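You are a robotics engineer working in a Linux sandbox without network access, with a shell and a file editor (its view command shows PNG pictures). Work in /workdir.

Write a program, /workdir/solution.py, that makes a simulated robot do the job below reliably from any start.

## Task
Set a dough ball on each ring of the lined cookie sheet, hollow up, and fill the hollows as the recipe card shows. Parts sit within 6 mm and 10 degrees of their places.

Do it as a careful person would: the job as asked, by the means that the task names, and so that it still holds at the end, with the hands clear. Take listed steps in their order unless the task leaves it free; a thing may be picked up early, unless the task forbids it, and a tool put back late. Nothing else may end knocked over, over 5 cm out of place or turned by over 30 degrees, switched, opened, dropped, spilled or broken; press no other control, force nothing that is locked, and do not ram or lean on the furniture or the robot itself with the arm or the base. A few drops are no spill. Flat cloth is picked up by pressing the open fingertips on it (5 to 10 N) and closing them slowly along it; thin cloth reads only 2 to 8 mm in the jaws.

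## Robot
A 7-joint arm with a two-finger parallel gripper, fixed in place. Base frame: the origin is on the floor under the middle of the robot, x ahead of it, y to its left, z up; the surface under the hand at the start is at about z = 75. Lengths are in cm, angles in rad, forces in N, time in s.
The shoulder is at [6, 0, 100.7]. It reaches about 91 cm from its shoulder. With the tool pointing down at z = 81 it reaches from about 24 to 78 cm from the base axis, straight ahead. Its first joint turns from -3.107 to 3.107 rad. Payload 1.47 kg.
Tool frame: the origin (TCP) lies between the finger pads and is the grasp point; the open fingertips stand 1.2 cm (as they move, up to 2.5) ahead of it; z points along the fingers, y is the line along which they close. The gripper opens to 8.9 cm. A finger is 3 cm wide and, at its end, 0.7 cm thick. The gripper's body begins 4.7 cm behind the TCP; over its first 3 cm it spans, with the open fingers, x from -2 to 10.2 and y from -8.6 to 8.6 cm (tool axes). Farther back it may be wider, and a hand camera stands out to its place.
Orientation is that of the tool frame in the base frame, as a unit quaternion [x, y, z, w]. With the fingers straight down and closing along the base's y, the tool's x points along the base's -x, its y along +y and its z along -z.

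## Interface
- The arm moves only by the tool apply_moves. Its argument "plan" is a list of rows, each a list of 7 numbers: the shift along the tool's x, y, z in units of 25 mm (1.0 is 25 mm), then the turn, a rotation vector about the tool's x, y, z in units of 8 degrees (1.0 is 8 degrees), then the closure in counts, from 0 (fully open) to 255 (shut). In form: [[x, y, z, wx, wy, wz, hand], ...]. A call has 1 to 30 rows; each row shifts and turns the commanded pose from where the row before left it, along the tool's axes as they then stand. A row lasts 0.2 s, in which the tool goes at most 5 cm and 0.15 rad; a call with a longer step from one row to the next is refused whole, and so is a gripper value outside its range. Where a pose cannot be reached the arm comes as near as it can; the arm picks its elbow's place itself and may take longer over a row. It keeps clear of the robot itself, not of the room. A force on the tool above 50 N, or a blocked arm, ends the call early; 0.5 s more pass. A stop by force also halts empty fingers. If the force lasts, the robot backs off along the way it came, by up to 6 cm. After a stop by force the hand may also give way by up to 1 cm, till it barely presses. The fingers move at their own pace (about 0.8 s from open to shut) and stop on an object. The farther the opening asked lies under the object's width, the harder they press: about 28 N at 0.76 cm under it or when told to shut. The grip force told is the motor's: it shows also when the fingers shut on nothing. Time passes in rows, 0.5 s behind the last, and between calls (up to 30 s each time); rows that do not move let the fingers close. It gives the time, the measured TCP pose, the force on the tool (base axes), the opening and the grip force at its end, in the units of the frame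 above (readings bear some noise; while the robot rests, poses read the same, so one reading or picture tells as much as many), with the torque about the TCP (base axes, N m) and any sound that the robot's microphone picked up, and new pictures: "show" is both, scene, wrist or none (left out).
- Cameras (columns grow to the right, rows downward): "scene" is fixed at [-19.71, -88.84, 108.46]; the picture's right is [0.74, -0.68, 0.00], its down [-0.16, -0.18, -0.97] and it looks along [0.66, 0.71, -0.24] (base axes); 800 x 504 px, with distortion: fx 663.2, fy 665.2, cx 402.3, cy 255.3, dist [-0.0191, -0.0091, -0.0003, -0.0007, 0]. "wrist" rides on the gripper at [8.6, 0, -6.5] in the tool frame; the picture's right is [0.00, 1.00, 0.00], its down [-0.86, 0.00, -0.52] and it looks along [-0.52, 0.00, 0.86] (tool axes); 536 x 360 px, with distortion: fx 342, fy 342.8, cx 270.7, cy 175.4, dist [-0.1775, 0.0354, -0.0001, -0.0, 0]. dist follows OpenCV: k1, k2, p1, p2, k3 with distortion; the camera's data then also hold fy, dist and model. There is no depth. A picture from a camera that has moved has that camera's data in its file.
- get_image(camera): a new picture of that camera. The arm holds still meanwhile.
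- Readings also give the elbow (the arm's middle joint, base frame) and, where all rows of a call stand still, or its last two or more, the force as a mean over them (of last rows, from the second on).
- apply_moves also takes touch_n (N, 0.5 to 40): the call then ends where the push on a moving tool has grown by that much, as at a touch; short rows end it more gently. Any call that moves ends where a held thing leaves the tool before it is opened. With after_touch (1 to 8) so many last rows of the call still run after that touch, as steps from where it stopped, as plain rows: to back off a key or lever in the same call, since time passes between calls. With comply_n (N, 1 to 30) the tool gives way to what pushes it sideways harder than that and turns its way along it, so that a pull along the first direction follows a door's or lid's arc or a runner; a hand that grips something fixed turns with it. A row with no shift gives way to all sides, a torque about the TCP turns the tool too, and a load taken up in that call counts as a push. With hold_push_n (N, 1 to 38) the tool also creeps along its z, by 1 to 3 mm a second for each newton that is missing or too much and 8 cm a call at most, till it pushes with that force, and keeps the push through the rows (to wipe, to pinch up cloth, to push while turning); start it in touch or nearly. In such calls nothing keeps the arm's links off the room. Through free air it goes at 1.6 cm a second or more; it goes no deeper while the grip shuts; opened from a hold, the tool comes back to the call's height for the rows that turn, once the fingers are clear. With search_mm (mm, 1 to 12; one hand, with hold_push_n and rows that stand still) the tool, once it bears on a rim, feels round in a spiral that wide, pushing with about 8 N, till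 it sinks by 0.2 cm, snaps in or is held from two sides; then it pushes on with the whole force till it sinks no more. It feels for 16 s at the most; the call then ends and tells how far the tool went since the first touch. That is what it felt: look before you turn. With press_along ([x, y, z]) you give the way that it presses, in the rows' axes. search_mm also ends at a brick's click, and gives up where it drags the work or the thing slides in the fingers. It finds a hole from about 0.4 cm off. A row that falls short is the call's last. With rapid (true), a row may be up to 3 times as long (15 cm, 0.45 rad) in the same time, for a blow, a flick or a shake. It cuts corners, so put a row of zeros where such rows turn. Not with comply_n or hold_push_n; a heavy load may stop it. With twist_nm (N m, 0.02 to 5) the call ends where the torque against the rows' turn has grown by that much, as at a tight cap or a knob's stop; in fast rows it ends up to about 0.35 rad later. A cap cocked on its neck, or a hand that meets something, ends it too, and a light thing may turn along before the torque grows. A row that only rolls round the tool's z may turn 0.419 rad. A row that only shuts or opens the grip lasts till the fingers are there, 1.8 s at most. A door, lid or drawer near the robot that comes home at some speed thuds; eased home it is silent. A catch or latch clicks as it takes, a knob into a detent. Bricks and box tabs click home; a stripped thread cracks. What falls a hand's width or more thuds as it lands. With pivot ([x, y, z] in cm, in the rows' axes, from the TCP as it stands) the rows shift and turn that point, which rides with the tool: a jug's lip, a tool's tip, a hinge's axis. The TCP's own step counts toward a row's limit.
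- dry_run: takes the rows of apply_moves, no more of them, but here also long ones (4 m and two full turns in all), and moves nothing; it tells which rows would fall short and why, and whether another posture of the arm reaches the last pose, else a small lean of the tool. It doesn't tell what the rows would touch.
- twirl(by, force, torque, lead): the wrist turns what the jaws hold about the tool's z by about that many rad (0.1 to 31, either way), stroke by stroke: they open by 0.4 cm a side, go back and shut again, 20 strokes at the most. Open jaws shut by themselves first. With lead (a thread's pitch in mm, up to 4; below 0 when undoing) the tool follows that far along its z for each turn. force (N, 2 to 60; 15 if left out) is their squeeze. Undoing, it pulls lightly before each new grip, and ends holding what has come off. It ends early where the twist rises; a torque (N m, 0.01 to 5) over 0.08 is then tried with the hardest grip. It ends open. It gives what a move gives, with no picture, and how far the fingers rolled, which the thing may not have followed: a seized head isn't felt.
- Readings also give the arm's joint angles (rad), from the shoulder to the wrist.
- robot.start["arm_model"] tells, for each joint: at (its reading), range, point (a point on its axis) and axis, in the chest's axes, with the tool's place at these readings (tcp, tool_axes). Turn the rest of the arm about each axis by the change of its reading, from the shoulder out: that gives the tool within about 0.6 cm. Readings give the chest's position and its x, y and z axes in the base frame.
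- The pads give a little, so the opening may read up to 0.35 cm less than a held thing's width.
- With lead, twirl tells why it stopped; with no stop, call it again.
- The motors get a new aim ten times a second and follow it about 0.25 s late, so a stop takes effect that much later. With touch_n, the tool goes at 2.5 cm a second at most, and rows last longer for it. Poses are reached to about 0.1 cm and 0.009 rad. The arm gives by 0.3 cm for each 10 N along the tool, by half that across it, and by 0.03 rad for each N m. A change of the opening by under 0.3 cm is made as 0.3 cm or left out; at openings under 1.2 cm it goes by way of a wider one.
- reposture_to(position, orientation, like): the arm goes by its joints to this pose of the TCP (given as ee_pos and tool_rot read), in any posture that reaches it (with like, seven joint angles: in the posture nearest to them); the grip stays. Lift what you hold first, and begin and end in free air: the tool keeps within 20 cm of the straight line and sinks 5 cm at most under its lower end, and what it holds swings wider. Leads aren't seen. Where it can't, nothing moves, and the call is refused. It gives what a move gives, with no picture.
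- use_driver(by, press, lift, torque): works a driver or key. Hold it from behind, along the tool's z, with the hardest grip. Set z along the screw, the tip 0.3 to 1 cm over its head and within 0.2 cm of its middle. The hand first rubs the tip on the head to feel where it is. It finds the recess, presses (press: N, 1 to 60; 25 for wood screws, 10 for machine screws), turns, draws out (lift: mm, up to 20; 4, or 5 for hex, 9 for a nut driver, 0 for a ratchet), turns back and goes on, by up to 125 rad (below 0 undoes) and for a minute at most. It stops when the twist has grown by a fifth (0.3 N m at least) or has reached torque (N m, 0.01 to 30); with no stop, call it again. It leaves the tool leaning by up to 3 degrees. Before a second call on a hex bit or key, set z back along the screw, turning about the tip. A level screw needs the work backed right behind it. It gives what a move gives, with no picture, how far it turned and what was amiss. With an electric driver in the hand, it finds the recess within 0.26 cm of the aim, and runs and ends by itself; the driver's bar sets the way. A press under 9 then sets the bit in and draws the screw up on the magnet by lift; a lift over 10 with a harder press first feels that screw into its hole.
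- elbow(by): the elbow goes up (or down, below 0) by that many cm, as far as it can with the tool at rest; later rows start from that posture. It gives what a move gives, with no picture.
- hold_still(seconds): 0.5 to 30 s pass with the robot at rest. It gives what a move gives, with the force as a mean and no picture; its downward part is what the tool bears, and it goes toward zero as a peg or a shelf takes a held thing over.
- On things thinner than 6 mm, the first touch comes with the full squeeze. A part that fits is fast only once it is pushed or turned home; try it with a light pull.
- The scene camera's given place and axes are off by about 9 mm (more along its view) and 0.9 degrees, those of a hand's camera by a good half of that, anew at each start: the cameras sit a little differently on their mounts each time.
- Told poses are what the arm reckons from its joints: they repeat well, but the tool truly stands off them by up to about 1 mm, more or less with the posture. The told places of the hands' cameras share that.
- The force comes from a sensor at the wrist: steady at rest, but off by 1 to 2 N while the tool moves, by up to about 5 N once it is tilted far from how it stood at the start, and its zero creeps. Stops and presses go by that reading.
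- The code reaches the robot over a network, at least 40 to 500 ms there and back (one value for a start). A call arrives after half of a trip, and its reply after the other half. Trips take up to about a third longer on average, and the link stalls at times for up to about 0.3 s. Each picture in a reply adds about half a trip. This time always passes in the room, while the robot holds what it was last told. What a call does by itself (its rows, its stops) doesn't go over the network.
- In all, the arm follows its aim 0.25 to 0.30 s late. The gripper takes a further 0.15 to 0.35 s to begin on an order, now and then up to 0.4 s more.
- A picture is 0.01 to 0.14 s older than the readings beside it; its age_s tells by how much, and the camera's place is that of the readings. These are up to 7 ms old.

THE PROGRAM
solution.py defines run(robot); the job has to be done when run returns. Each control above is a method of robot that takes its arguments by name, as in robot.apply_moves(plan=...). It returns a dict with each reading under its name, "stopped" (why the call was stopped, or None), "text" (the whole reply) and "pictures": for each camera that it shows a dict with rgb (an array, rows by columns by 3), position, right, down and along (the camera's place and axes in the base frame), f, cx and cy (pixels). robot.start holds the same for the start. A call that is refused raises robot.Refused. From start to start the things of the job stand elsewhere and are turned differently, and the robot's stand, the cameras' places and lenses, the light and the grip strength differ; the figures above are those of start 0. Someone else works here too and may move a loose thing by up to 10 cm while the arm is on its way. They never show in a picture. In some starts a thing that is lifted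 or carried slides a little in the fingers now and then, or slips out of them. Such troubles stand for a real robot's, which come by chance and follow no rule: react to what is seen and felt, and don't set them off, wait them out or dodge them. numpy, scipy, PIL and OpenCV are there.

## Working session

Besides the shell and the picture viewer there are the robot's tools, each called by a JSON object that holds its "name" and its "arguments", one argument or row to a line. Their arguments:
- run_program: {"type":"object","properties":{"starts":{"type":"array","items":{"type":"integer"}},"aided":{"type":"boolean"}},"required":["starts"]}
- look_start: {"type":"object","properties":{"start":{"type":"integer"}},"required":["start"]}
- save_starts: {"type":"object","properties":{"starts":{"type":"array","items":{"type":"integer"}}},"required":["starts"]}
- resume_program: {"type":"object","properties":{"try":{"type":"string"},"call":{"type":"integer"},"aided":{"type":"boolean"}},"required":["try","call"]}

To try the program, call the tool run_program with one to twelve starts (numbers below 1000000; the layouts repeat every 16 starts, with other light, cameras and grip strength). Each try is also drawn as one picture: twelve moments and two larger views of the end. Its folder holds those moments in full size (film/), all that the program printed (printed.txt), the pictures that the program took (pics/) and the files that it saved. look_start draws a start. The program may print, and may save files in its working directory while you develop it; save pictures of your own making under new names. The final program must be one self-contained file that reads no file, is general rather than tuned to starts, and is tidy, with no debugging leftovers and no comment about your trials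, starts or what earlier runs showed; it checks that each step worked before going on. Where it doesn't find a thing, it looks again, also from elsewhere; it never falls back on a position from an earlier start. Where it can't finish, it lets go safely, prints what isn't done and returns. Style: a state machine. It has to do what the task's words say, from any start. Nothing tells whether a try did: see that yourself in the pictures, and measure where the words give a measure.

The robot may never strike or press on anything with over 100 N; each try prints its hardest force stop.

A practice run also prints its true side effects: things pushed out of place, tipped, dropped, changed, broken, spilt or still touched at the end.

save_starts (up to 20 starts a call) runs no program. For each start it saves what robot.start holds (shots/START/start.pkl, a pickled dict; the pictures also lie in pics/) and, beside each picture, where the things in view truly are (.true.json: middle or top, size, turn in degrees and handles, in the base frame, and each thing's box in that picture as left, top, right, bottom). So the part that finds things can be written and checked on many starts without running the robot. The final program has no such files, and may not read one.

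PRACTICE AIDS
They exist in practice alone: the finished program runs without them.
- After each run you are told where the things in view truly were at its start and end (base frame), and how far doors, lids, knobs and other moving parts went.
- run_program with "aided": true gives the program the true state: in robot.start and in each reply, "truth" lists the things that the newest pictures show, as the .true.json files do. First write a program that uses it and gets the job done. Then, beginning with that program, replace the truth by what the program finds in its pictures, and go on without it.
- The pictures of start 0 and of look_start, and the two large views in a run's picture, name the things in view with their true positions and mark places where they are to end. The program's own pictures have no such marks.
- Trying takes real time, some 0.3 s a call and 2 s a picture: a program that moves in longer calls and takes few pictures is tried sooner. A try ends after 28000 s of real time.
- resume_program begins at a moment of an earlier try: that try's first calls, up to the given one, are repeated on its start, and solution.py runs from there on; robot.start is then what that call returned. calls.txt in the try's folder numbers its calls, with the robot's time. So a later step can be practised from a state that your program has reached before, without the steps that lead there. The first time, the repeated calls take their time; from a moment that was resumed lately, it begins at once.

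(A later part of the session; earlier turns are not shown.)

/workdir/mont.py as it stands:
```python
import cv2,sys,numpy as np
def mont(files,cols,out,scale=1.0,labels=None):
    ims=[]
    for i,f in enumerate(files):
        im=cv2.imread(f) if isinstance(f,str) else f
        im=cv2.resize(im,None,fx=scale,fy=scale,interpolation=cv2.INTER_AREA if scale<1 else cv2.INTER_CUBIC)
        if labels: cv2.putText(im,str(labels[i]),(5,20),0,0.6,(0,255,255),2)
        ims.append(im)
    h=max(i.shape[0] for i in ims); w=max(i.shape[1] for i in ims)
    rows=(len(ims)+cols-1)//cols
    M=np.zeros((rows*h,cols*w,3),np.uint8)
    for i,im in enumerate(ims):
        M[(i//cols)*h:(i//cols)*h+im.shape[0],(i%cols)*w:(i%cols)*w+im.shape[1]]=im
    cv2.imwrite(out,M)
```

View /workdir/v/sc0.png

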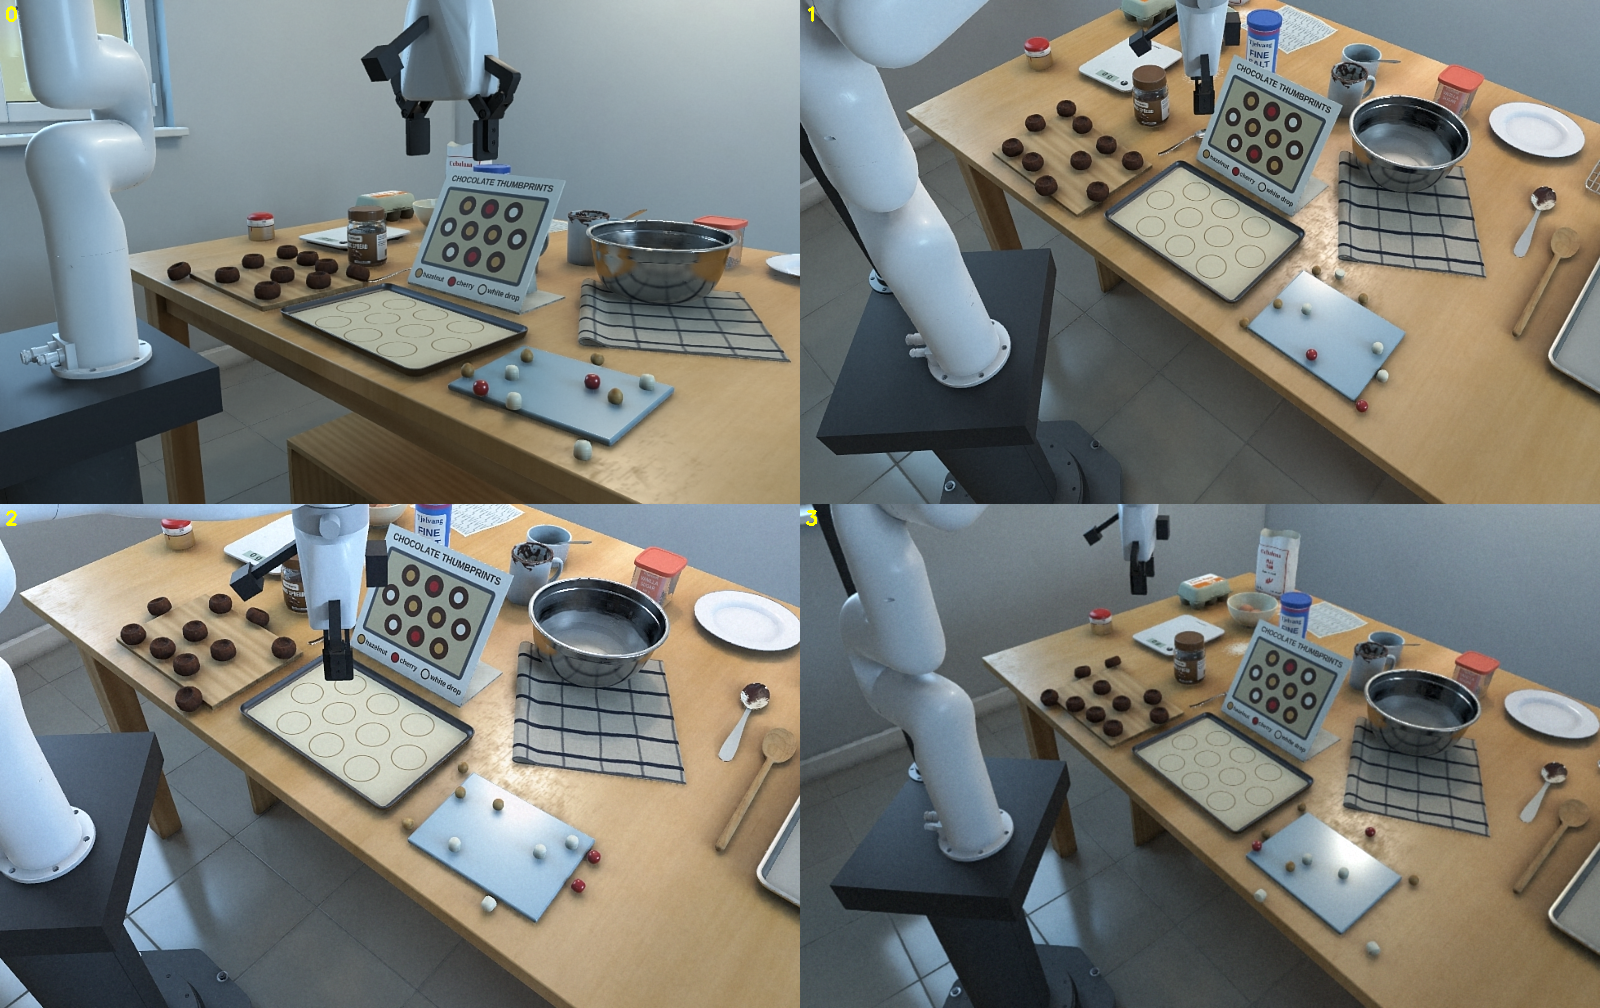

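View /workdir/v/wr.png

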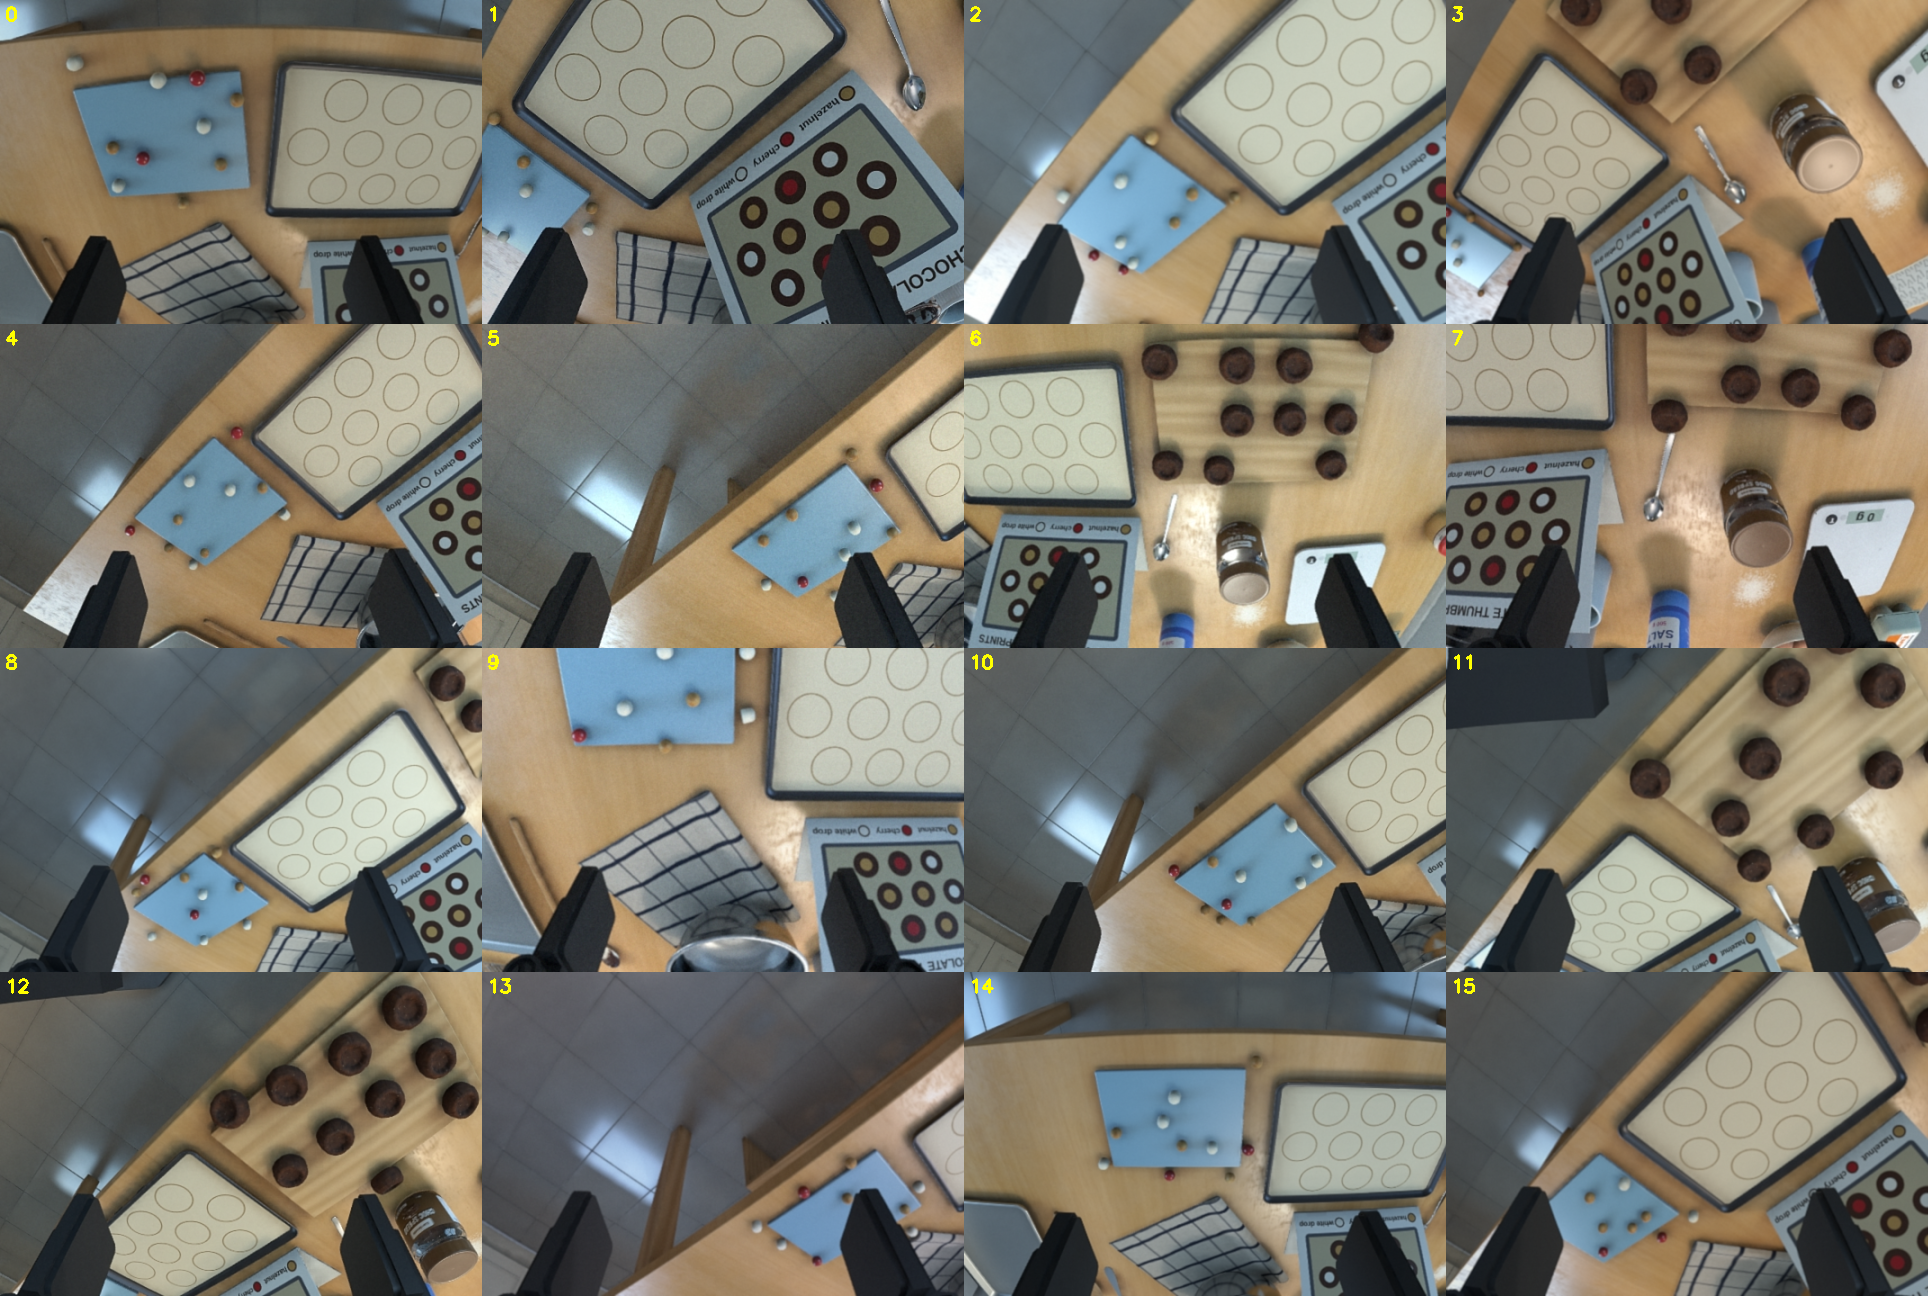

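```bash
cd /workdir; python3 -c "
from mont import *
mont([f'shots/{i}/pics/000_scene.png' for i in range(4,16)],3,'v/sc.png',0.8,list(range(4,16)))
import json,pickle
for i in range(16):
    t=json.load(open(f'shots/{i}/pics/000_scene.true.json'))['things']
    d=pickle.load(open(f'shots/{i}/start.pkl','rb'))
    print(i,[(x['name'][:3],x['centre'],x['tilt']) for x in t if 'dough' not in x['name'] and 'sheet' not in x['name']])
    p=d['pictures']; print('     ',p['scene']['position'],p['scene']['f'],p['scene']['rgb'].shape,p['wrist']['f'],p['wrist']['dist'],p['wrist']['rgb'].shape,p['wrist']['position']-d['ee_pos'],p['wrist']['along'])
"
```

```text
0 [('haz', [42.7, -42.2, 76.6], 0), ('can', [41.7, -52.0, 76.6], 0), ('whi', [46.0, -56.3, 76.6], 0), ('whi', [37.4, -44.0, 76.6], 0), ('haz', [49.6, -47.7, 75.7], 97)]
      [-19.71 -88.84 108.46] 663.2 (504, 800, 3) 342.0 [-1.775e-01  3.540e-02 -1.000e-04 -0.000e+00  0.000e+00] (360, 536, 3) [-8.61 -0.02  6.44] [ 5.164e-01 -7.000e-04 -8.563e-01]
1 [('haz', [55.4, 4.7, 76.6], 0), ('can', [59.1, -5.4, 76.6], 0), ('whi', [69.4, -9.2, 75.8], 0), ('whi', [69.6, -4.8, 76.6], 0), ('haz', [63.4, 12.0, 75.8], 0)]
      [ 39.9  -53.49 155.36] 583.9 (504, 800, 3) 342.0 [-1.775e-01  3.540e-02 -1.000e-04 -0.000e+00  0.000e+00] (360, 536, 3) [-8.63  0.07  6.46] [ 5.159e-01 -5.000e-04 -8.567e-01]
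2 [('haz', [62.6, 4.3, 76.6], 0), ('can', [75.7, -11.6, 75.8], 99), ('whi', [60.6, -4.7, 76.6], 0), ('whi', [76.3, -5.2, 76.6], 0), ('haz', [67.6, 1.8, 76.6], 0)]
      [ 48.77 -58.05 147.82] 663.2 (504, 800, 3) 342.0 [-1.775e-01  3.540e-02 -1.000e-04 -0.000e+00  0.000e+00] (360, 536, 3) [-8.66  0.05  6.42] [ 5.155e-01  5.000e-04 -8.570e-01]
3 [('haz', [63.7, 10.0, 75.8], 0), ('can', [75.2, 4.3, 75.8], 79), ('whi', [71.7, -18.6, 75.8], 92), ('whi', [63.6, -3.3, 76.6], 0), ('haz', [57.0, 2.9, 75.8], 0)]
      [ 49.34 -64.78 144.4 ] 541.9 (504, 800, 3) 342.0 [-1.775e-01  3.540e-02 -1.000e-04 -0.000e+00  0.000e+00] (360, 536, 3) [-8.65  0.03  6.43] [ 5.17e-01 -2.00e-04 -8.56e-01]
4 [('haz', [61.3, 11.7, 76.6], 0), ('can', [52.7, 7.9, 75.8], 180), ('whi', [66.9, 15.6, 75.8], 92), ('whi', [78.4, -0.5, 75.8], 0), ('haz', [67.3, -1.8, 76.6], 0)]
      [ 77.73 -47.03 144.09] 507.5 (504, 800, 3) 342.0 [-1.775e-01  3.540e-02 -1.000e-04 -0.000e+00  0.000e+00] (360, 536, 3) [-8.67  0.03  6.42] [ 0.5165  0.0017 -0.8563]
5 [('haz', [52.2, 5.1, 75.8], 0), ('can', [73.8, 1.8, 76.6], 0), ('whi', [63.0, 7.6, 76.6], 0), ('whi', [78.5, 8.3, 75.8], 92), ('haz', [64.1, 13.8, 76.6], 0), ('can', [56.5, 9.4, 75.8], 0)]
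      [ 65.95 -33.84 157.86] 504.9 (504, 800, 3) 342.0 [-1.775e-01  3.540e-02 -1.000e-04 -0.000e+00  0.000e+00] (360, 536, 3) [-8.64  0.04  6.44] [ 5.167e-01  1.000e-04 -8.562e-01]
6 [('haz', [33.8, -51.7, 76.6], 0), ('can', [35.7, -66.1, 75.8], 0), ('whi', [48.3, -65.2, 75.8], 0), ('whi', [41.5, -61.4, 76.6], 0), ('haz', [47.8, -51.5, 75.7], 125)]
      [  -4.03 -114.26  175.11] 663.2 (504, 800, 3) 342.0 [-1.775e-01  3.540e-02 -1.000e-04 -0.000e+00  0.000e+00] (360, 536, 3) [-8.6   0.08  6.41] [ 0.518  -0.0045 -0.8554]
7 [('haz', [31.9, -52.9, 76.6], 0), ('can', [26.9, -45.8, 75.8], 79), ('whi', [51.4, -60.7, 75.8], 92), ('whi', [42.9, -47.9, 76.6], 0), ('haz', [42.6, -65.7, 75.8], 0)]
      [ 16.6  -87.11 157.88] 466.2 (504, 800, 3) 342.0 [-1.775e-01  3.540e-02 -1.000e-04 -0.000e+00  0.000e+00] (360, 536, 3) [-8.64  0.04  6.41] [ 0.5183 -0.0028 -0.8552]
8 [('haz', [59.6, 7.3, 75.7], 97), ('can', [65.8, -5.4, 75.8], 180), ('whi', [82.0, -7.1, 75.8], 92), ('whi', [77.7, 12.1, 75.8], 0), ('haz', [69.3, -7.9, 75.7], 97), ('can', [73.8, 2.5, 76.6], 0)]
      [ 48.35 -51.6  154.11] 662.4 (504, 800, 3) 342.0 [-1.775e-01  3.540e-02 -1.000e-04 -0.000e+00  0.000e+00] (360, 536, 3) [-8.65 -0.06  6.42] [ 0.517   0.0011 -0.856 ]
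9 [('haz', [46.9, -37.6, 76.6], 0), ('can', [30.3, -28.0, 75.8], 0), ('whi', [43.4, -27.9, 75.8], 92), ('whi', [36.5, -28.2, 75.8], 0), ('haz', [32.6, -50.8, 75.8], 0)]
      [ 11.21 -12.11 183.59] 639.0 (504, 800, 3) 342.0 [-1.775e-01  3.540e-02 -1.000e-04 -0.000e+00  0.000e+00] (360, 536, 3) [-8.61  0.02  6.42] [ 5.180e-01 -8.000e-04 -8.554e-01]
10 [('haz', [66.3, -7.0, 76.6], 0), ('can', [75.4, -4.6, 76.6], 0), ('whi', [59.8, 3.4, 76.6], 0), ('whi', [69.2, -2.8, 76.6], 0), ('haz', [79.9, -0.1, 76.6], 0)]
      [ 50.67 -74.96 111.02] 663.2 (504, 800, 3) 342.0 [-1.775e-01  3.540e-02 -1.000e-04 -0.000e+00  0.000e+00] (360, 536, 3) [-8.62  0.06  6.44] [ 0.517 -0.001 -0.856]
11 [('haz', [66.3, -16.7, 76.6], 0), ('can', [56.8, -3.1, 76.6], 0), ('whi', [57.9, 4.2, 75.8], 0), ('whi', [64.9, 10.5, 75.8], 0), ('haz', [52.4, -1.5, 75.8], 0)]
      [ 54.28 -52.91 158.09] 573.1 (504, 800, 3) 342.0 [-1.775e-01  3.540e-02 -1.000e-04 -0.000e+00  0.000e+00] (360, 536, 3) [-8.64  0.02  6.44] [ 0.5159  0.0012 -0.8566]
12 [('haz', [77.4, 11.0, 75.8], 0), ('can', [79.7, -4.7, 75.8], 0), ('whi', [74.6, 14.7, 75.8], 0), ('whi', [61.4, 7.1, 76.6], 0), ('haz', [58.7, 4.7, 76.6], 0)]
      [ 76.22 -53.81 137.2 ] 552.0 (504, 800, 3) 342.0 [-1.775e-01  3.540e-02 -1.000e-04 -0.000e+00  0.000e+00] (360, 536, 3) [-8.66 -0.05  6.44] [ 0.5168 -0.0012 -0.8562]
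13 [('haz', [58.9, -2.3, 75.9], 38), ('can', [79.9, -3.6, 76.6], 0), ('whi', [64.1, 10.2, 75.8], 0), ('whi', [75.9, -10.2, 75.8], 0), ('haz', [67.9, 8.7, 76.6], 0)]
      [ 34.68 -16.82 179.66] 663.2 (504, 800, 3) 342.0 [-1.775e-01  3.540e-02 -1.000e-04 -0.000e+00  0.000e+00] (360, 536, 3) [-8.66 -0.04  6.46] [ 5.159e-01  4.000e-04 -8.567e-01]
14 [('haz', [30.1, -33.2, 75.8], 0), ('can', [48.6, -45.6, 75.8], 0), ('whi', [46.4, -56.0, 75.8], 0), ('whi', [38.4, -45.7, 76.6], 0), ('haz', [42.4, -43.3, 76.6], 0)]
      [  7.68 -98.58 106.87] 663.2 (504, 800, 3) 342.0 [-1.775e-01  3.540e-02 -1.000e-04 -0.000e+00  0.000e+00] (360, 536, 3) [-8.67  0.02  6.42] [ 0.5188 -0.     -0.8549]
15 [('haz', [67.3, 3.0, 76.6], 0), ('can', [70.2, 12.5, 75.8], 0), ('whi', [70.6, -8.8, 75.8], 92), ('whi', [64.0, -11.3, 75.8], 180), ('haz', [60.6, 2.1, 76.6], 0)]
      [ 63.09 -61.23 120.22] 599.9 (504, 800, 3) 342.0 [-1.775e-01  3.540e-02 -1.000e-04 -0.000e+00  0.000e+00] (360, 536, 3) [-8.65 -0.04  6.44] [ 0.5178 -0.0009 -0.8556]
```

View /workdir/v/sc.png

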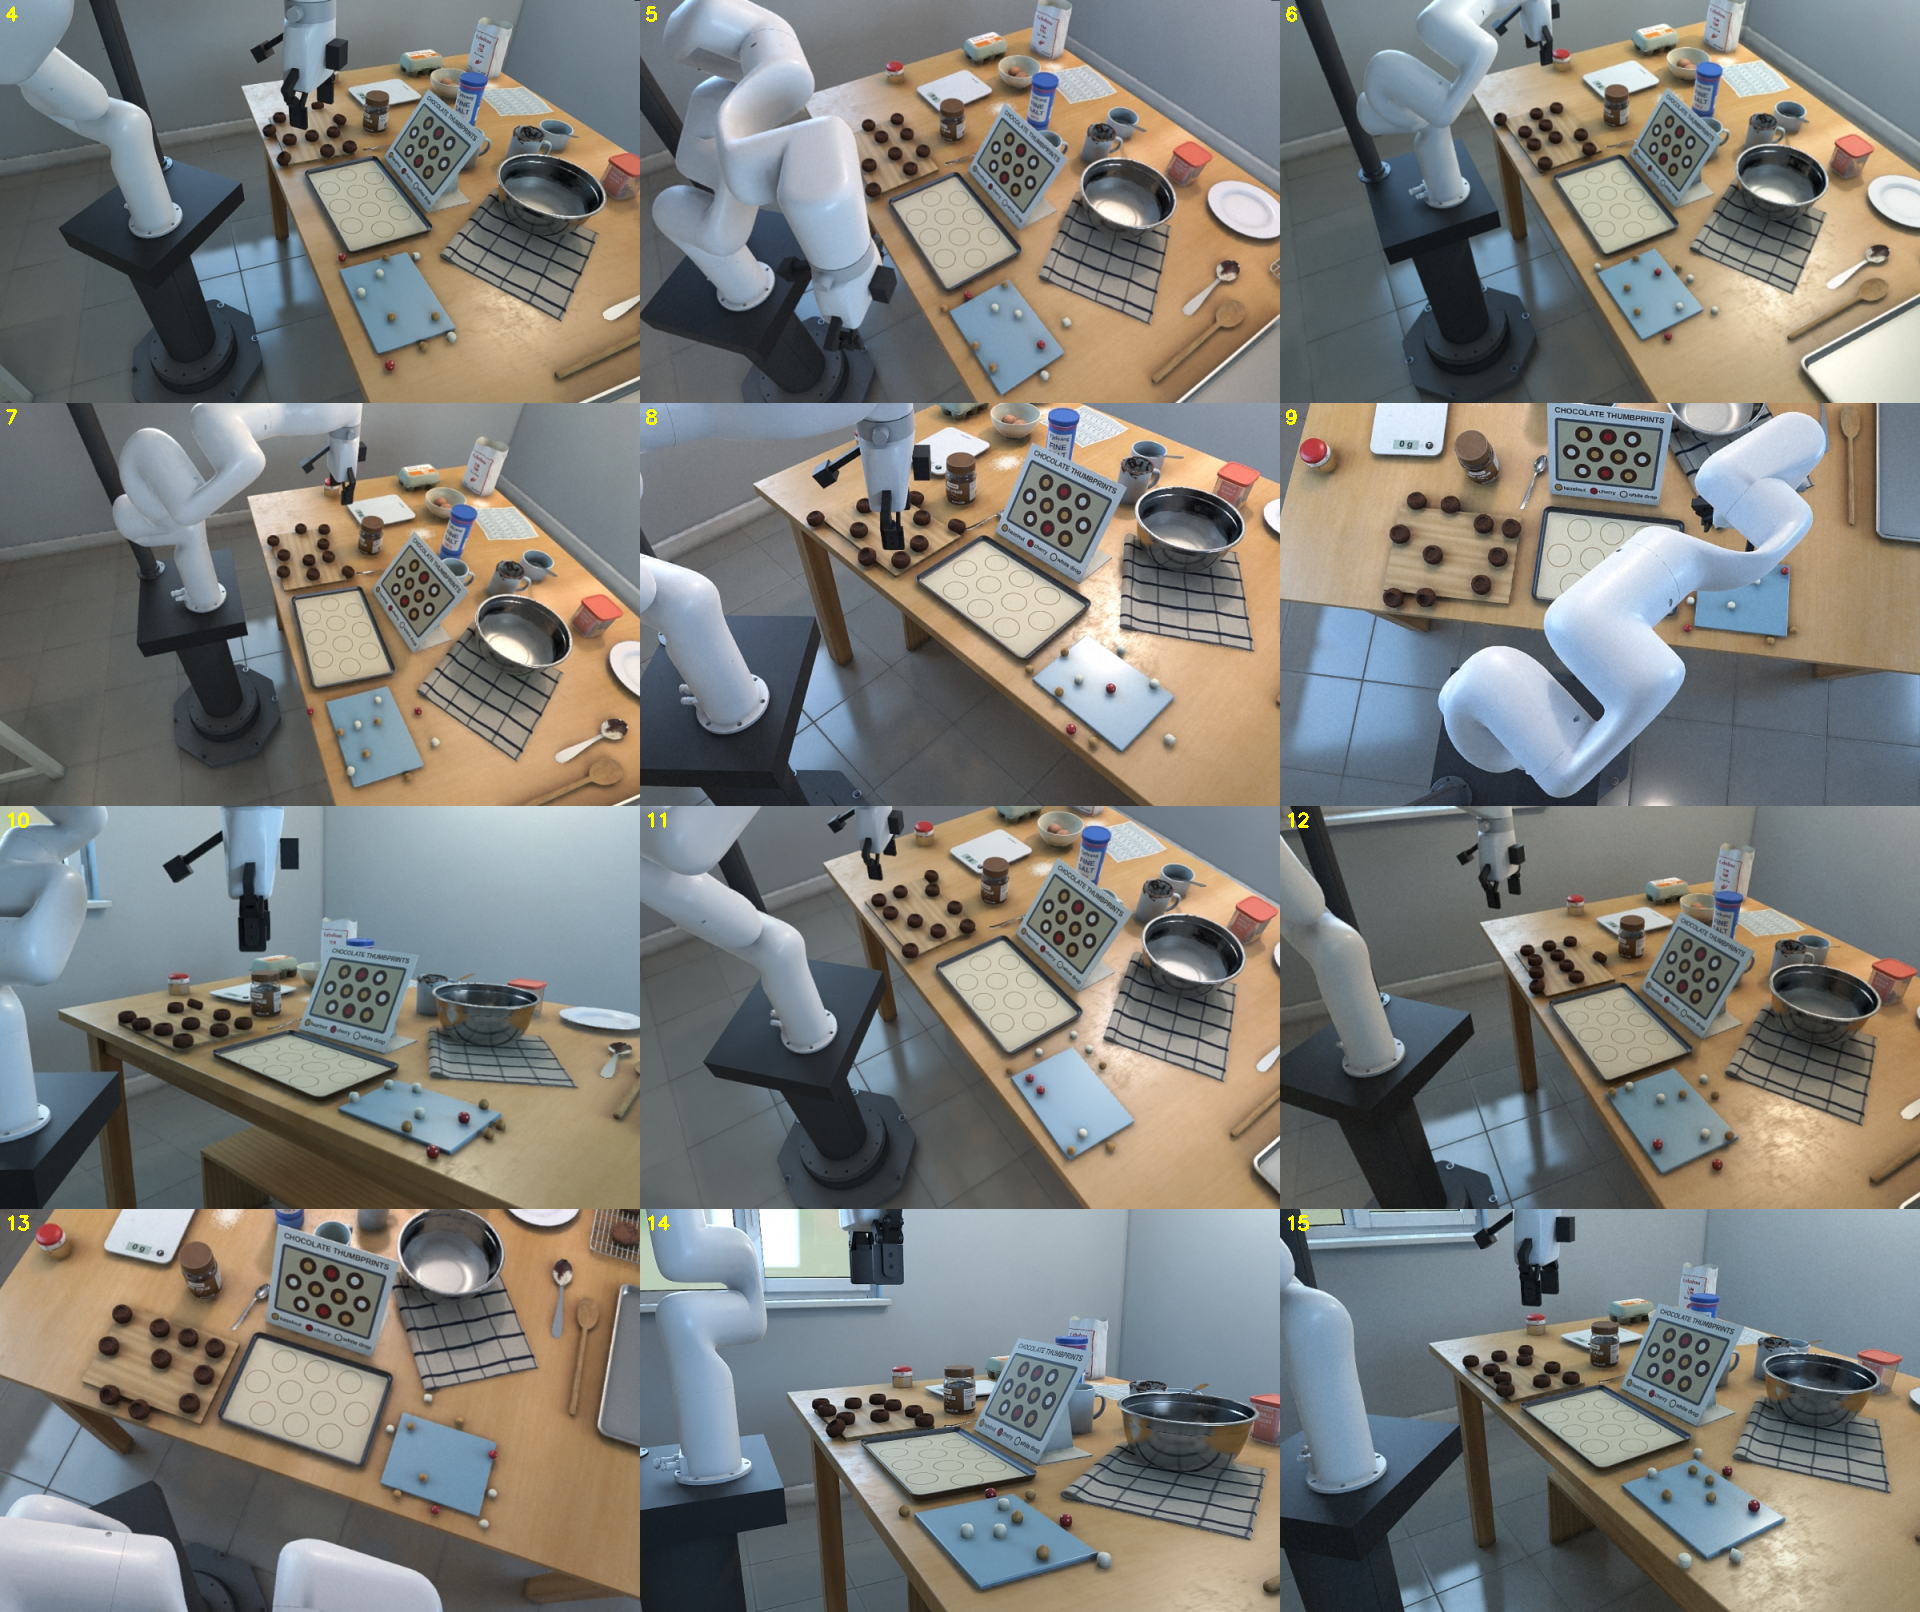

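```bash
cd /workdir; cat > lib0.py <<'E'
import numpy as np, cv2, pickle
from scipy.spatial.transform import Rotation as Rot

def tool_down(heading, lean=0.0, roll=0.0):
    """heading: direction in which the camera looks; lean>0: fingers point outward along it"""
    c, s = np.cos(heading), np.sin(heading)
    R = np.array([[-c, -s, 0], [-s, c, 0], [0, 0, -1.0]])
    return R @ Rot.from_euler('y', -lean).as_matrix() @ Rot.from_euler('x', roll).as_matrix()

class Arm:
    def __init__(s, robot):
        s.r = robot; s.hand = 0; s.take(robot.start); s.log=[]
    def take(s, rep):
        s.rep = rep; s.p = np.array(rep['ee_pos'], float); s.R = Rot.from_quat(rep['tool_rot']).as_matrix(); return rep
    def rows(s, way, step=4.0, turn=0.14):
        p, R = s.p, s.R; out = []
        for q, Q in way:
            q = np.array(q, float); Q = R if Q is None else Q
            w = Rot.from_matrix(R.T @ Q).as_rotvec()
            n = max(1, int(np.ceil(max(np.linalg.norm(q - p) / step, np.linalg.norm(w) / turn))))
            dR = Rot.from_rotvec(w / n).as_matrix()
            for i in range(n):
                out.append(list(R.T @ (q - p) / n / 2.5) + list(np.degrees(w / n) / 8) + [s.hand]); R = R @ dR
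            p = q
        return [[float(x) for x in r] for r in out]
    def go(s, *way, step=4.0, show='none', **kw):
        rows = s.rows(way, step)
        while rows:
            part, rows = rows[:30], rows[30:]
            s.take(s.r.apply_moves(plan=part, show='none' if rows else show, **kw))
        q,Q=way[-1]
        print('go', np.round(q,2), 'err', np.round(s.p-q,2), None if Q is None else np.round(Rot.from_matrix(s.R@Q.T).as_rotvec(),3), s.rep['stopped'], s.rep['contact_force'], s.rep['finger_gap'], s.rep['finger_force'], s.rep['joint angles'], s.rep['clock'])
        return s.rep
    def grip(s, c, show='none'):
        s.hand = c
        s.take(s.r.apply_moves(plan=[[0,0,0,0,0,0,c]], show=show))
        print('grip', c, s.rep['finger_gap'], s.rep['finger_force'], s.rep['contact_force'], s.rep['clock'])
        return s.rep
    def pic(s, tag='', cam='wrist'):
        rep = s.r.get_image(camera=cam)
        s.log.append((tag, rep['pictures'][cam], s.p.copy(), s.R.copy(), s.rep['finger_gap'], rep.get('truth')))
        return rep
    def save(s): pickle.dump(s.log, open('log.pkl','wb'))
E
cat lib0.py > solution.py; cat >> solution.py <<'E'

def run(robot):
    a = Arm(robot)
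    print(robot.start.keys())
    for c in [20,40,60,80,100,120,140,160,180,200,220,240,255,220,200,130,125,120,100,0]:
        a.grip(c)
    C = np.array([41.3,-20.1,75.2])
    for hd,lean,d,roll in [(0,-0.2,24,0),(0.9,-0.2,24,0),(-0.9,-0.2,24,0),(0,0.1,22,0),(-1.57,-0.5,24,0),(0,-0.4,30,0.3)]:
        R = tool_down(hd,lean,roll)
        al = R@np.array([-0.517,0,0.856])
        cam = C - al*(d+8)
        p = cam - R@np.array([8.6,0,-6.5])
        a.go((p,R)); rep=a.pic('sheet')
    print(rep.keys()); print(rep['text'])
    R = tool_down(0,0.35)
    a.go(([42,-20,98],R)); a.pic('card')
    R = tool_down(0,-0.3)
    a.go(([36,14,100],R)); a.pic('dough')
    R = tool_down(0)
    a.go(([52.3,2.9,86],R)); a.pic('tilted')
    a.go(([41.1,10.5,86],R)); a.pic('ball')
    a.grip(100)
    a.go(([41.1,10.5,82],R)); a.pic('ball')
    a.go(([41.1,10.5,78.7],R)); a.pic('ball')
    for c in [130,140,100,133,100,136,100,143]:
        a.grip(c)
    a.pic('held')
    a.go(([41.1,10.5,84],R)); a.pic('held'); a.pic('held','scene')
    a.go(([41.1,10.5,78.8],R)); a.grip(100)
    a.go(([41.1,10.5,92],R))
    a.go(([42,-48,92],R)); a.pic('fill')
    a.go(([42.7,-42.2,81],R)); a.pic('fill')
    a.go(([49.6,-47.7,80],R)); a.pic('fill')
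    a.go(([41.7,-52,80.5],R)); a.pic('fill')
    a.go(([37.4,-44,80.5],R)); a.pic('fill')
    a.go(([37.4,-44,95],R))
    a.save()
E
```

```text
(no output)
```

{"name": "run_program", "arguments": {
  "starts": [0],
  "aided": true
}}

```text
start 0: the program ran to its end; ended at 77 s after 71 calls; force stops 0; side effects: none; picture: runs/003_start0/film.png
truly, at the start (base frame, cm): lined cookie sheet middle [41.3, -20.1, 75.7], turned -92.0 degrees; thumbprint dough ball middle [29.9, 28.6, 76.6], turned 84.0 degrees; thumbprint dough ball middle [51.4, 24.9, 77.2], turned -172.0 degrees; thumbprint dough ball middle [52.3, 2.9, 76.8], turned -88.0 degrees; thumbprint dough ball middle [42.6, 23.2, 77.2], turned -33.0 degrees; thumbprint dough ball middle [34.0, 3.8, 77.2], turned 96.0 degrees; thumbprint dough ball middle [50.1, 9.6, 77.2], turned -74.0 degrees; thumbprint dough ball middle [41.1, 10.5, 77.2], turned -170.0 degrees; thumbprint dough ball middle [51.2, 17.2, 77.2], turned -10.0 degrees; thumbprint dough ball middle [43.5, 2.8, 77.2], turned 47.0 degrees; thumbprint dough ball middle [34.0, 17.5, 77.2], turned -125.0 degrees; hazelnut middle [42.7, -42.2, 76.6], turned -172.0 degrees; candied cherry middle [41.7, -52.0, 76.6], turned -68.0 degrees; white chocolate drop middle [46.0, -56.3, 76.6], turned -74.0 degrees; white chocolate drop middle [37.4, -44.0, 76.6], turned -122.0 degrees; hazelnut middle [49.6, -47.7, 75.7], turned 145.0 degrees
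truly, at the end (base frame, cm): lined cookie sheet middle [41.3, -20.1, 75.7], turned -92.0 degrees; thumbprint dough ball middle [29.9, 28.6, 76.6], turned 84.0 degrees; thumbprint dough ball middle [51.4, 24.9, 77.2], turned -172.0 degrees; thumbprint dough ball middle [52.3, 2.9, 76.8], turned -88.0 degrees; thumbprint dough ball middle [42.6, 23.2, 77.2], turned -33.0 degrees; thumbprint dough ball middle [34.0, 3.8, 77.2], turned 96.0 degrees; thumbprint dough ball middle [50.1, 9.6, 77.2], turned -74.0 degrees; thumbprint dough ball middle [41.0, 10.5, 77.2], turned -168.0 degrees; thumbprint dough ball middle [51.2, 17.2, 77.2], turned -10.0 degrees; thumbprint dough ball middle [43.5, 2.8, 77.2], turned 47.0 degrees; thumbprint dough ball middle [34.0, 17.5, 77.2], turned -125.0 degrees; hazelnut middle [42.7, -42.2, 76.6], turned -172.0 degrees; candied cherry middle [41.7, -52.0, 76.6], turned -68.0 degrees; white chocolate drop middle [46.0, -56.3, 76.6], turned -74.0 degrees; white chocolate drop middle [37.4, -44.0, 76.6], turned -122.0 degrees; hazelnut middle [49.6, -47.7, 75.7], turned 145.0 degrees
001 -0.001] None [0.4, -0.4, -0.6] 8.87 0.1 [-1.784, -1.731, 0.782, 1.993, 1.03, 2.566, 2.227] 44.2
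go [52.3  2.9 86. ] err [0.   0.06 0.  ] [ 0.01   0.002 -0.004] None [0.1, -0.4, -0.3] 8.87 0.1 [-1.881, -1.703, 1.237, 2.093, 1.527, 1.934, 2.327] 46.3
go [41.1 10.5 86. ] err [-0.02 -0.11 -0.11] [-0.004 -0.008 -0.002] None [0.1, 0.3, -0.3] 8.87 0.0 [-1.382, -1.71, 1.232, 2.44, 1.401, 1.887, 2.459] 47.8
grip 100 5.41 0.0 [0.1, 0.2, -0.2] 49.2
go [41.1 10.5 82. ] err [0.01 0.02 0.04] [0.004 0.004 0.004] None [-0.1, 0.1, 0.0] 5.41 0.1 [-1.339, -1.677, 1.36, 2.47, 1.471, 1.791, 2.473] 50.0
go [41.1 10.5 78.7] err [-0.01  0.01 -0.01] [-0.006 -0.002 -0.004] None [-0.1, 0.2, 0.2] 5.41 0.1 [-1.306, -1.676, 1.466, 2.491, 1.548, 1.714, 2.496] 51.0
grip 130 4.39 0.1 [0.1, 0.0, 0.2] 52.3
grip 140 4.05 0.8 [-0.1, 0.3, 0.6] 53.6
grip 100 5.44 0.0 [0.0, 0.2, 0.2] 54.8
grip 133 4.25 0.0 [-0.1, 0.2, 0.1] 56.0
grip 100 5.44 0.0 [-0.1, 0.3, 0.4] 57.2
grip 136 4.15 0.4 [-0.3, 0.1, 0.3] 58.4
grip 100 5.44 0.1 [-0.1, 0.2, 0.0] 59.6
grip 143 3.88 2.2 [0.0, 0.0, 0.8] 60.8
go [41.1 10.5 84. ] err [ 0.07 -0.06 -0.08] [ 0.002  0.002 -0.006] None [0.1, -0.2, -0.4] 3.88 1.3 [-1.346, -1.627, 1.314, 2.454, 1.407, 1.78, 2.478] 61.8
go [41.1 10.5 78.8] err [-0.05  0.06 -0.04] [0.002 0.006 0.004] None [0.3, 0.5, -0.3] 3.88 1.9 [-1.311, -1.669, 1.463, 2.489, 1.545, 1.719, 2.484] 63.1
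grip 100 5.37 0.1 [0.2, 0.2, -0.3] 64.3
go [41.1 10.5 92. ] err [ 0.11 -0.1  -0.04] [0.002 0.    0.006] None [0.5, 0.2, 0.1] 5.37 0.0 [-1.407, -1.538, 1.11, 2.353, 1.213, 1.869, 2.457] 65.9
go [ 42 -48  92] err [-0.24  0.11 -0.16] [ 0.006  0.004 -0.002] None [0.2, 0.0, 0.0] 5.37 0.0 [-1.424, 0.56, 0.642, 1.529, -0.353, 1.176, 2.428] 70.4
go [ 42.7 -42.2  81. ] err [-0.01 -0.09  0.04] [-0.004 -0.002 -0.002] None [-0.1, -0.1, 0.2] 5.37 0.1 [-1.389, 0.578, 0.604, 1.84, -0.426, 0.85, 2.569] 71.8
go [ 49.6 -47.7  80. ] err [ 0.   -0.02 -0.07] [ 0.     0.    -0.004] None [0.1, 0.2, -0.3] 5.37 0.0 [-1.208, 0.867, 0.545, 1.37, -0.478, 1.035, 2.569] 73.1
go [ 41.7 -52.   80.5] err [-0.11  0.01  0.03] [-0.004  0.     0.002] None [-0.5, -0.8, -0.3] 5.37 0.1 [-1.377, 0.801, 0.552, 1.473, -0.466, 0.998, 2.433] 74.5
go [ 37.4 -44.   80.5] err [ 0.14 -0.02  0.09] [0.004 0.    0.004] None [0.2, -0.2, -0.6] 5.37 0.0 [-1.515, 0.539, 0.621, 1.92, -0.421, 0.817, 2.471] 75.7
go [ 37.4 -44.   95. ] err [ 0.    0.03 -0.03] [ 0.    -0.002  0.   ] None [0.1, -0.3, -0.4] 5.37 0.1 [-1.581, 0.314, 0.712, 1.778, -0.223, 1.131, 2.346] 77.3
```

```bash
cd /workdir; ls runs/003_start0 runs/003_start0/pics | head -60; cut -c1-220 runs/003_start0/printed.txt | head -52; head -5 runs/003_start0/calls.txt
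```

```text
runs/003_start0:
calls.txt
film
film.png
log.pkl
pics
printed.txt
solution.py

runs/003_start0/pics:
000_scene.json
000_scene.png
000_wrist.json
000_wrist.png
026_wrist.json
026_wrist.png
028_wrist.json
028_wrist.png
031_wrist.json
031_wrist.png
033_wrist.json
033_wrist.png
036_wrist.json
036_wrist.png
038_wrist.json
038_wrist.png
041_wrist.json
041_wrist.png
043_wrist.json
043_wrist.png
045_wrist.json
045_wrist.png
048_wrist.json
048_wrist.png
051_wrist.json
051_wrist.png
053_wrist.json
053_wrist.png
064_wrist.json
064_wrist.png
066_wrist.json
066_wrist.png
067_scene.json
067_scene.png
073_wrist.json
073_wrist.png
075_wrist.json
075_wrist.png
077_wrist.json
077_wrist.png
079_wrist.json
079_wrist.png
082_wrist.json
082_wrist.png
dict_keys(['stopped', 'text', 'clock', 'ee_pos', 'tool_rot', 'contact_force', 'torque', 'finger_gap', 'finger_force', 'joint angles', 'elbow', 'chest position', 'chest axes', 'truth', 'pictures', 'arm_model'])
grip 20 8.19 0.1 [0.1, 0.2, -0.2] 1.2
grip 40 7.48 0.1 [-0.1, -0.1, 0.0] 2.4
grip 60 6.8 0.1 [0.0, 0.0, 0.0] 3.6
grip 80 6.09 0.1 [0.3, 0.0, 0.1] 4.8
grip 100 5.41 0.1 [-0.1, 0.0, -0.1] 6.0
grip 120 4.69 0.0 [0.0, 0.1, -0.2] 6.9
grip 140 4.01 0.0 [0.0, 0.1, 0.0] 8.5
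grip 160 3.26 0.0 [0.1, 0.0, 0.0] 9.7
grip 180 2.58 0.1 [0.1, 0.0, 0.0] 10.9
grip 200 1.87 0.0 [0.2, 0.0, -0.2] 12.1
grip 220 1.19 0.1 [0.2, -0.2, 0.0] 13.3
grip 240 0.61 0.1 [-0.2, 0.0, 0.0] 14.5
grip 255 0.0 22.2 [0.0, 0.3, -0.2] 15.6
grip 220 1.19 0.1 [-0.1, -0.2, -0.2] 17.0
grip 200 1.87 0.1 [0.0, 0.0, -0.1] 18.2
grip 130 4.39 0.0 [0.2, -0.1, -0.2] 19.6
grip 125 4.39 0.0 [0.3, 0.1, -0.1] 20.4
grip 120 4.69 0.0 [-0.3, 0.0, 0.0] 21.7
grip 100 5.41 0.1 [0.1, 0.0, 0.1] 22.9
grip 0 8.87 0.1 [0.3, 0.1, 0.0] 24.3
go [ 37.66 -20.1   97.25] err [-0.04  0.08 -0.06] [-0.002 -0.004 -0.002] None [-0.2, 0.1, -0.3] 8.87 0.1 [-0.754, -0.188, 0.232, 2.201, -0.059, 1.295, 2.634] 26.1
go [ 39.04 -22.95  97.25] err [ 0.07 -0.09  0.06] [0.002 0.004 0.004] None [-0.6, 0.0, -0.1] 8.87 0.1 [-0.681, -0.201, 0.166, 2.239, -0.182, 1.141, 1.798] 28.2
go [ 39.04 -17.25  97.25] err [-0.03  0.   -0.11] [-0.001  0.     0.002] None [1.0, 0.3, 0.2] 8.87 0.0 [-1.915, -0.579, 1.171, 2.157, 0.538, 1.478, 3.056] 31.5
go [ 32.51 -20.1   93.59] err [0.04 0.01 0.01] [ 0.    -0.004  0.   ] None [0.0, 0.3, -0.1] 8.87 0.0 [-1.52, -0.688, 0.75, 2.588, 0.599, 1.103, 1.981] 33.6
go [ 41.3  -23.14  97.34] err [-0.08 -0.01 -0.09] [-0.007  0.008 -0.002] None [1.4, 0.5, 1.2] 8.87 0.0 [-2.969, -1.569, 1.0, 1.752, 1.398, 2.623, 3.06] 36.6
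go [ 40.81 -12.41 102.4 ] err [ 0.02 -0.03  0.22] [ 0.005 -0.005  0.   ] None [-1.6, -0.7, -1.1] 8.87 0.1 [-2.314, -1.747, 0.836, 1.894, 0.915, 2.166, 1.679] 39.9
dict_keys(['stopped', 'text', 'taken', 'truth', 'pictures'])
taken
go [ 42 -20  98] err [0.   0.04 0.03] [-0.    -0.002  0.002] None [0.2, 0.6, 0.7] 8.87 0.0 [-2.365, -1.599, 0.932, 2.372, 1.492, 2.033, 1.62] 41.8
go [ 36  14 100] err [ 0.05 -0.05 -0.02] [-0.004  0.001 -0.001] None [0.4, -0.4, -0.6] 8.87 0.1 [-1.784, -1.731, 0.782, 1.993, 1.03, 2.566, 2.227] 44.2
go [52.3  2.9 86. ] err [0.   0.06 0.  ] [ 0.01   0.002 -0.004] None [0.1, -0.4, -0.3] 8.87 0.1 [-1.881, -1.703, 1.237, 2.093, 1.527, 1.934, 2.327] 46.3
go [41.1 10.5 86. ] err [-0.02 -0.11 -0.11] [-0.004 -0.008 -0.002] None [0.1, 0.3, -0.3] 8.87 0.0 [-1.382, -1.71, 1.232, 2.44, 1.401, 1.887, 2.459] 47.8
grip 100 5.41 0.0 [0.1, 0.2, -0.2] 49.2
go [41.1 10.5 82. ] err [0.01 0.02 0.04] [0.004 0.004 0.004] None [-0.1, 0.1, 0.0] 5.41 0.1 [-1.339, -1.677, 1.36, 2.47, 1.471, 1.791, 2.473] 50.0
go [41.1 10.5 78.7] err [-0.01  0.01 -0.01] [-0.006 -0.002 -0.004] None [-0.1, 0.2, 0.2] 5.41 0.1 [-1.306, -1.676, 1.466, 2.491, 1.548, 1.714, 2.496] 51.0
grip 130 4.39 0.1 [0.1, 0.0, 0.2] 52.3
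grip 140 4.05 0.8 [-0.1, 0.3, 0.6] 53.6
grip 100 5.44 0.0 [0.0, 0.2, 0.2] 54.8
grip 133 4.25 0.0 [-0.1, 0.2, 0.1] 56.0
grip 100 5.44 0.0 [-0.1, 0.3, 0.4] 57.2
grip 136 4.15 0.4 [-0.3, 0.1, 0.3] 58.4
grip 100 5.44 0.1 [-0.1, 0.2, 0.0] 59.6
grip 143 3.88 2.2 [0.0, 0.0, 0.8] 60.8
go [41.1 10.5 84. ] err [ 0.07 -0.06 -0.08] [ 0.002  0.002 -0.006] None [0.1, -0.2, -0.4] 3.88 1.3 [-1.346, -1.627, 1.314, 2.454, 1.407, 1.78, 2.478] 61.8
go [41.1 10.5 78.8] err [-0.05  0.06 -0.04] [0.002 0.006 0.004] None [0.3, 0.5, -0.3] 3.88 1.9 [-1.311, -1.669, 1.463, 2.489, 1.545, 1.719, 2.484] 63.1
grip 100 5.37 0.1 [0.2, 0.2, -0.3] 64.3
go [41.1 10.5 92. ] err [ 0.11 -0.1  -0.04] [0.002 0.    0.006] None [0.5, 0.2, 0.1] 5.37 0.0 [-1.407, -1.538, 1.11, 2.353, 1.213, 1.869, 2.457] 65.9
go [ 42 -48  92] err [-0.24  0.11 -0.16] [ 0.006  0.004 -0.002] None [0.2, 0.0, 0.0] 5.37 0.0 [-1.424, 0.56, 0.642, 1.529, -0.353, 1.176, 2.428] 70.4
go [ 42.7 -42.2  81. ] err [-0.01 -0.09  0.04] [-0.004 -0.002 -0.002] None [-0.1, -0.1, 0.2] 5.37 0.1 [-1.389, 0.578, 0.604, 1.84, -0.426, 0.85, 2.569] 71.8
go [ 49.6 -47.7  80. ] err [ 0.   -0.02 -0.07] [ 0.     0.    -0.004] None [0.1, 0.2, -0.3] 5.37 0.0 [-1.208, 0.867, 0.545, 1.37, -0.478, 1.035, 2.569] 73.1
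go [ 41.7 -52.   80.5] err [-0.11  0.01  0.03] [-0.004  0.     0.002] None [-0.5, -0.8, -0.3] 5.37 0.1 [-1.377, 0.801, 0.552, 1.473, -0.466, 0.998, 2.433] 74.5
1 1.2 s apply_moves
2 2.4 s apply_moves
3 3.6 s apply_moves
4 4.8 s apply_moves
5 6.0 s apply_moves
```

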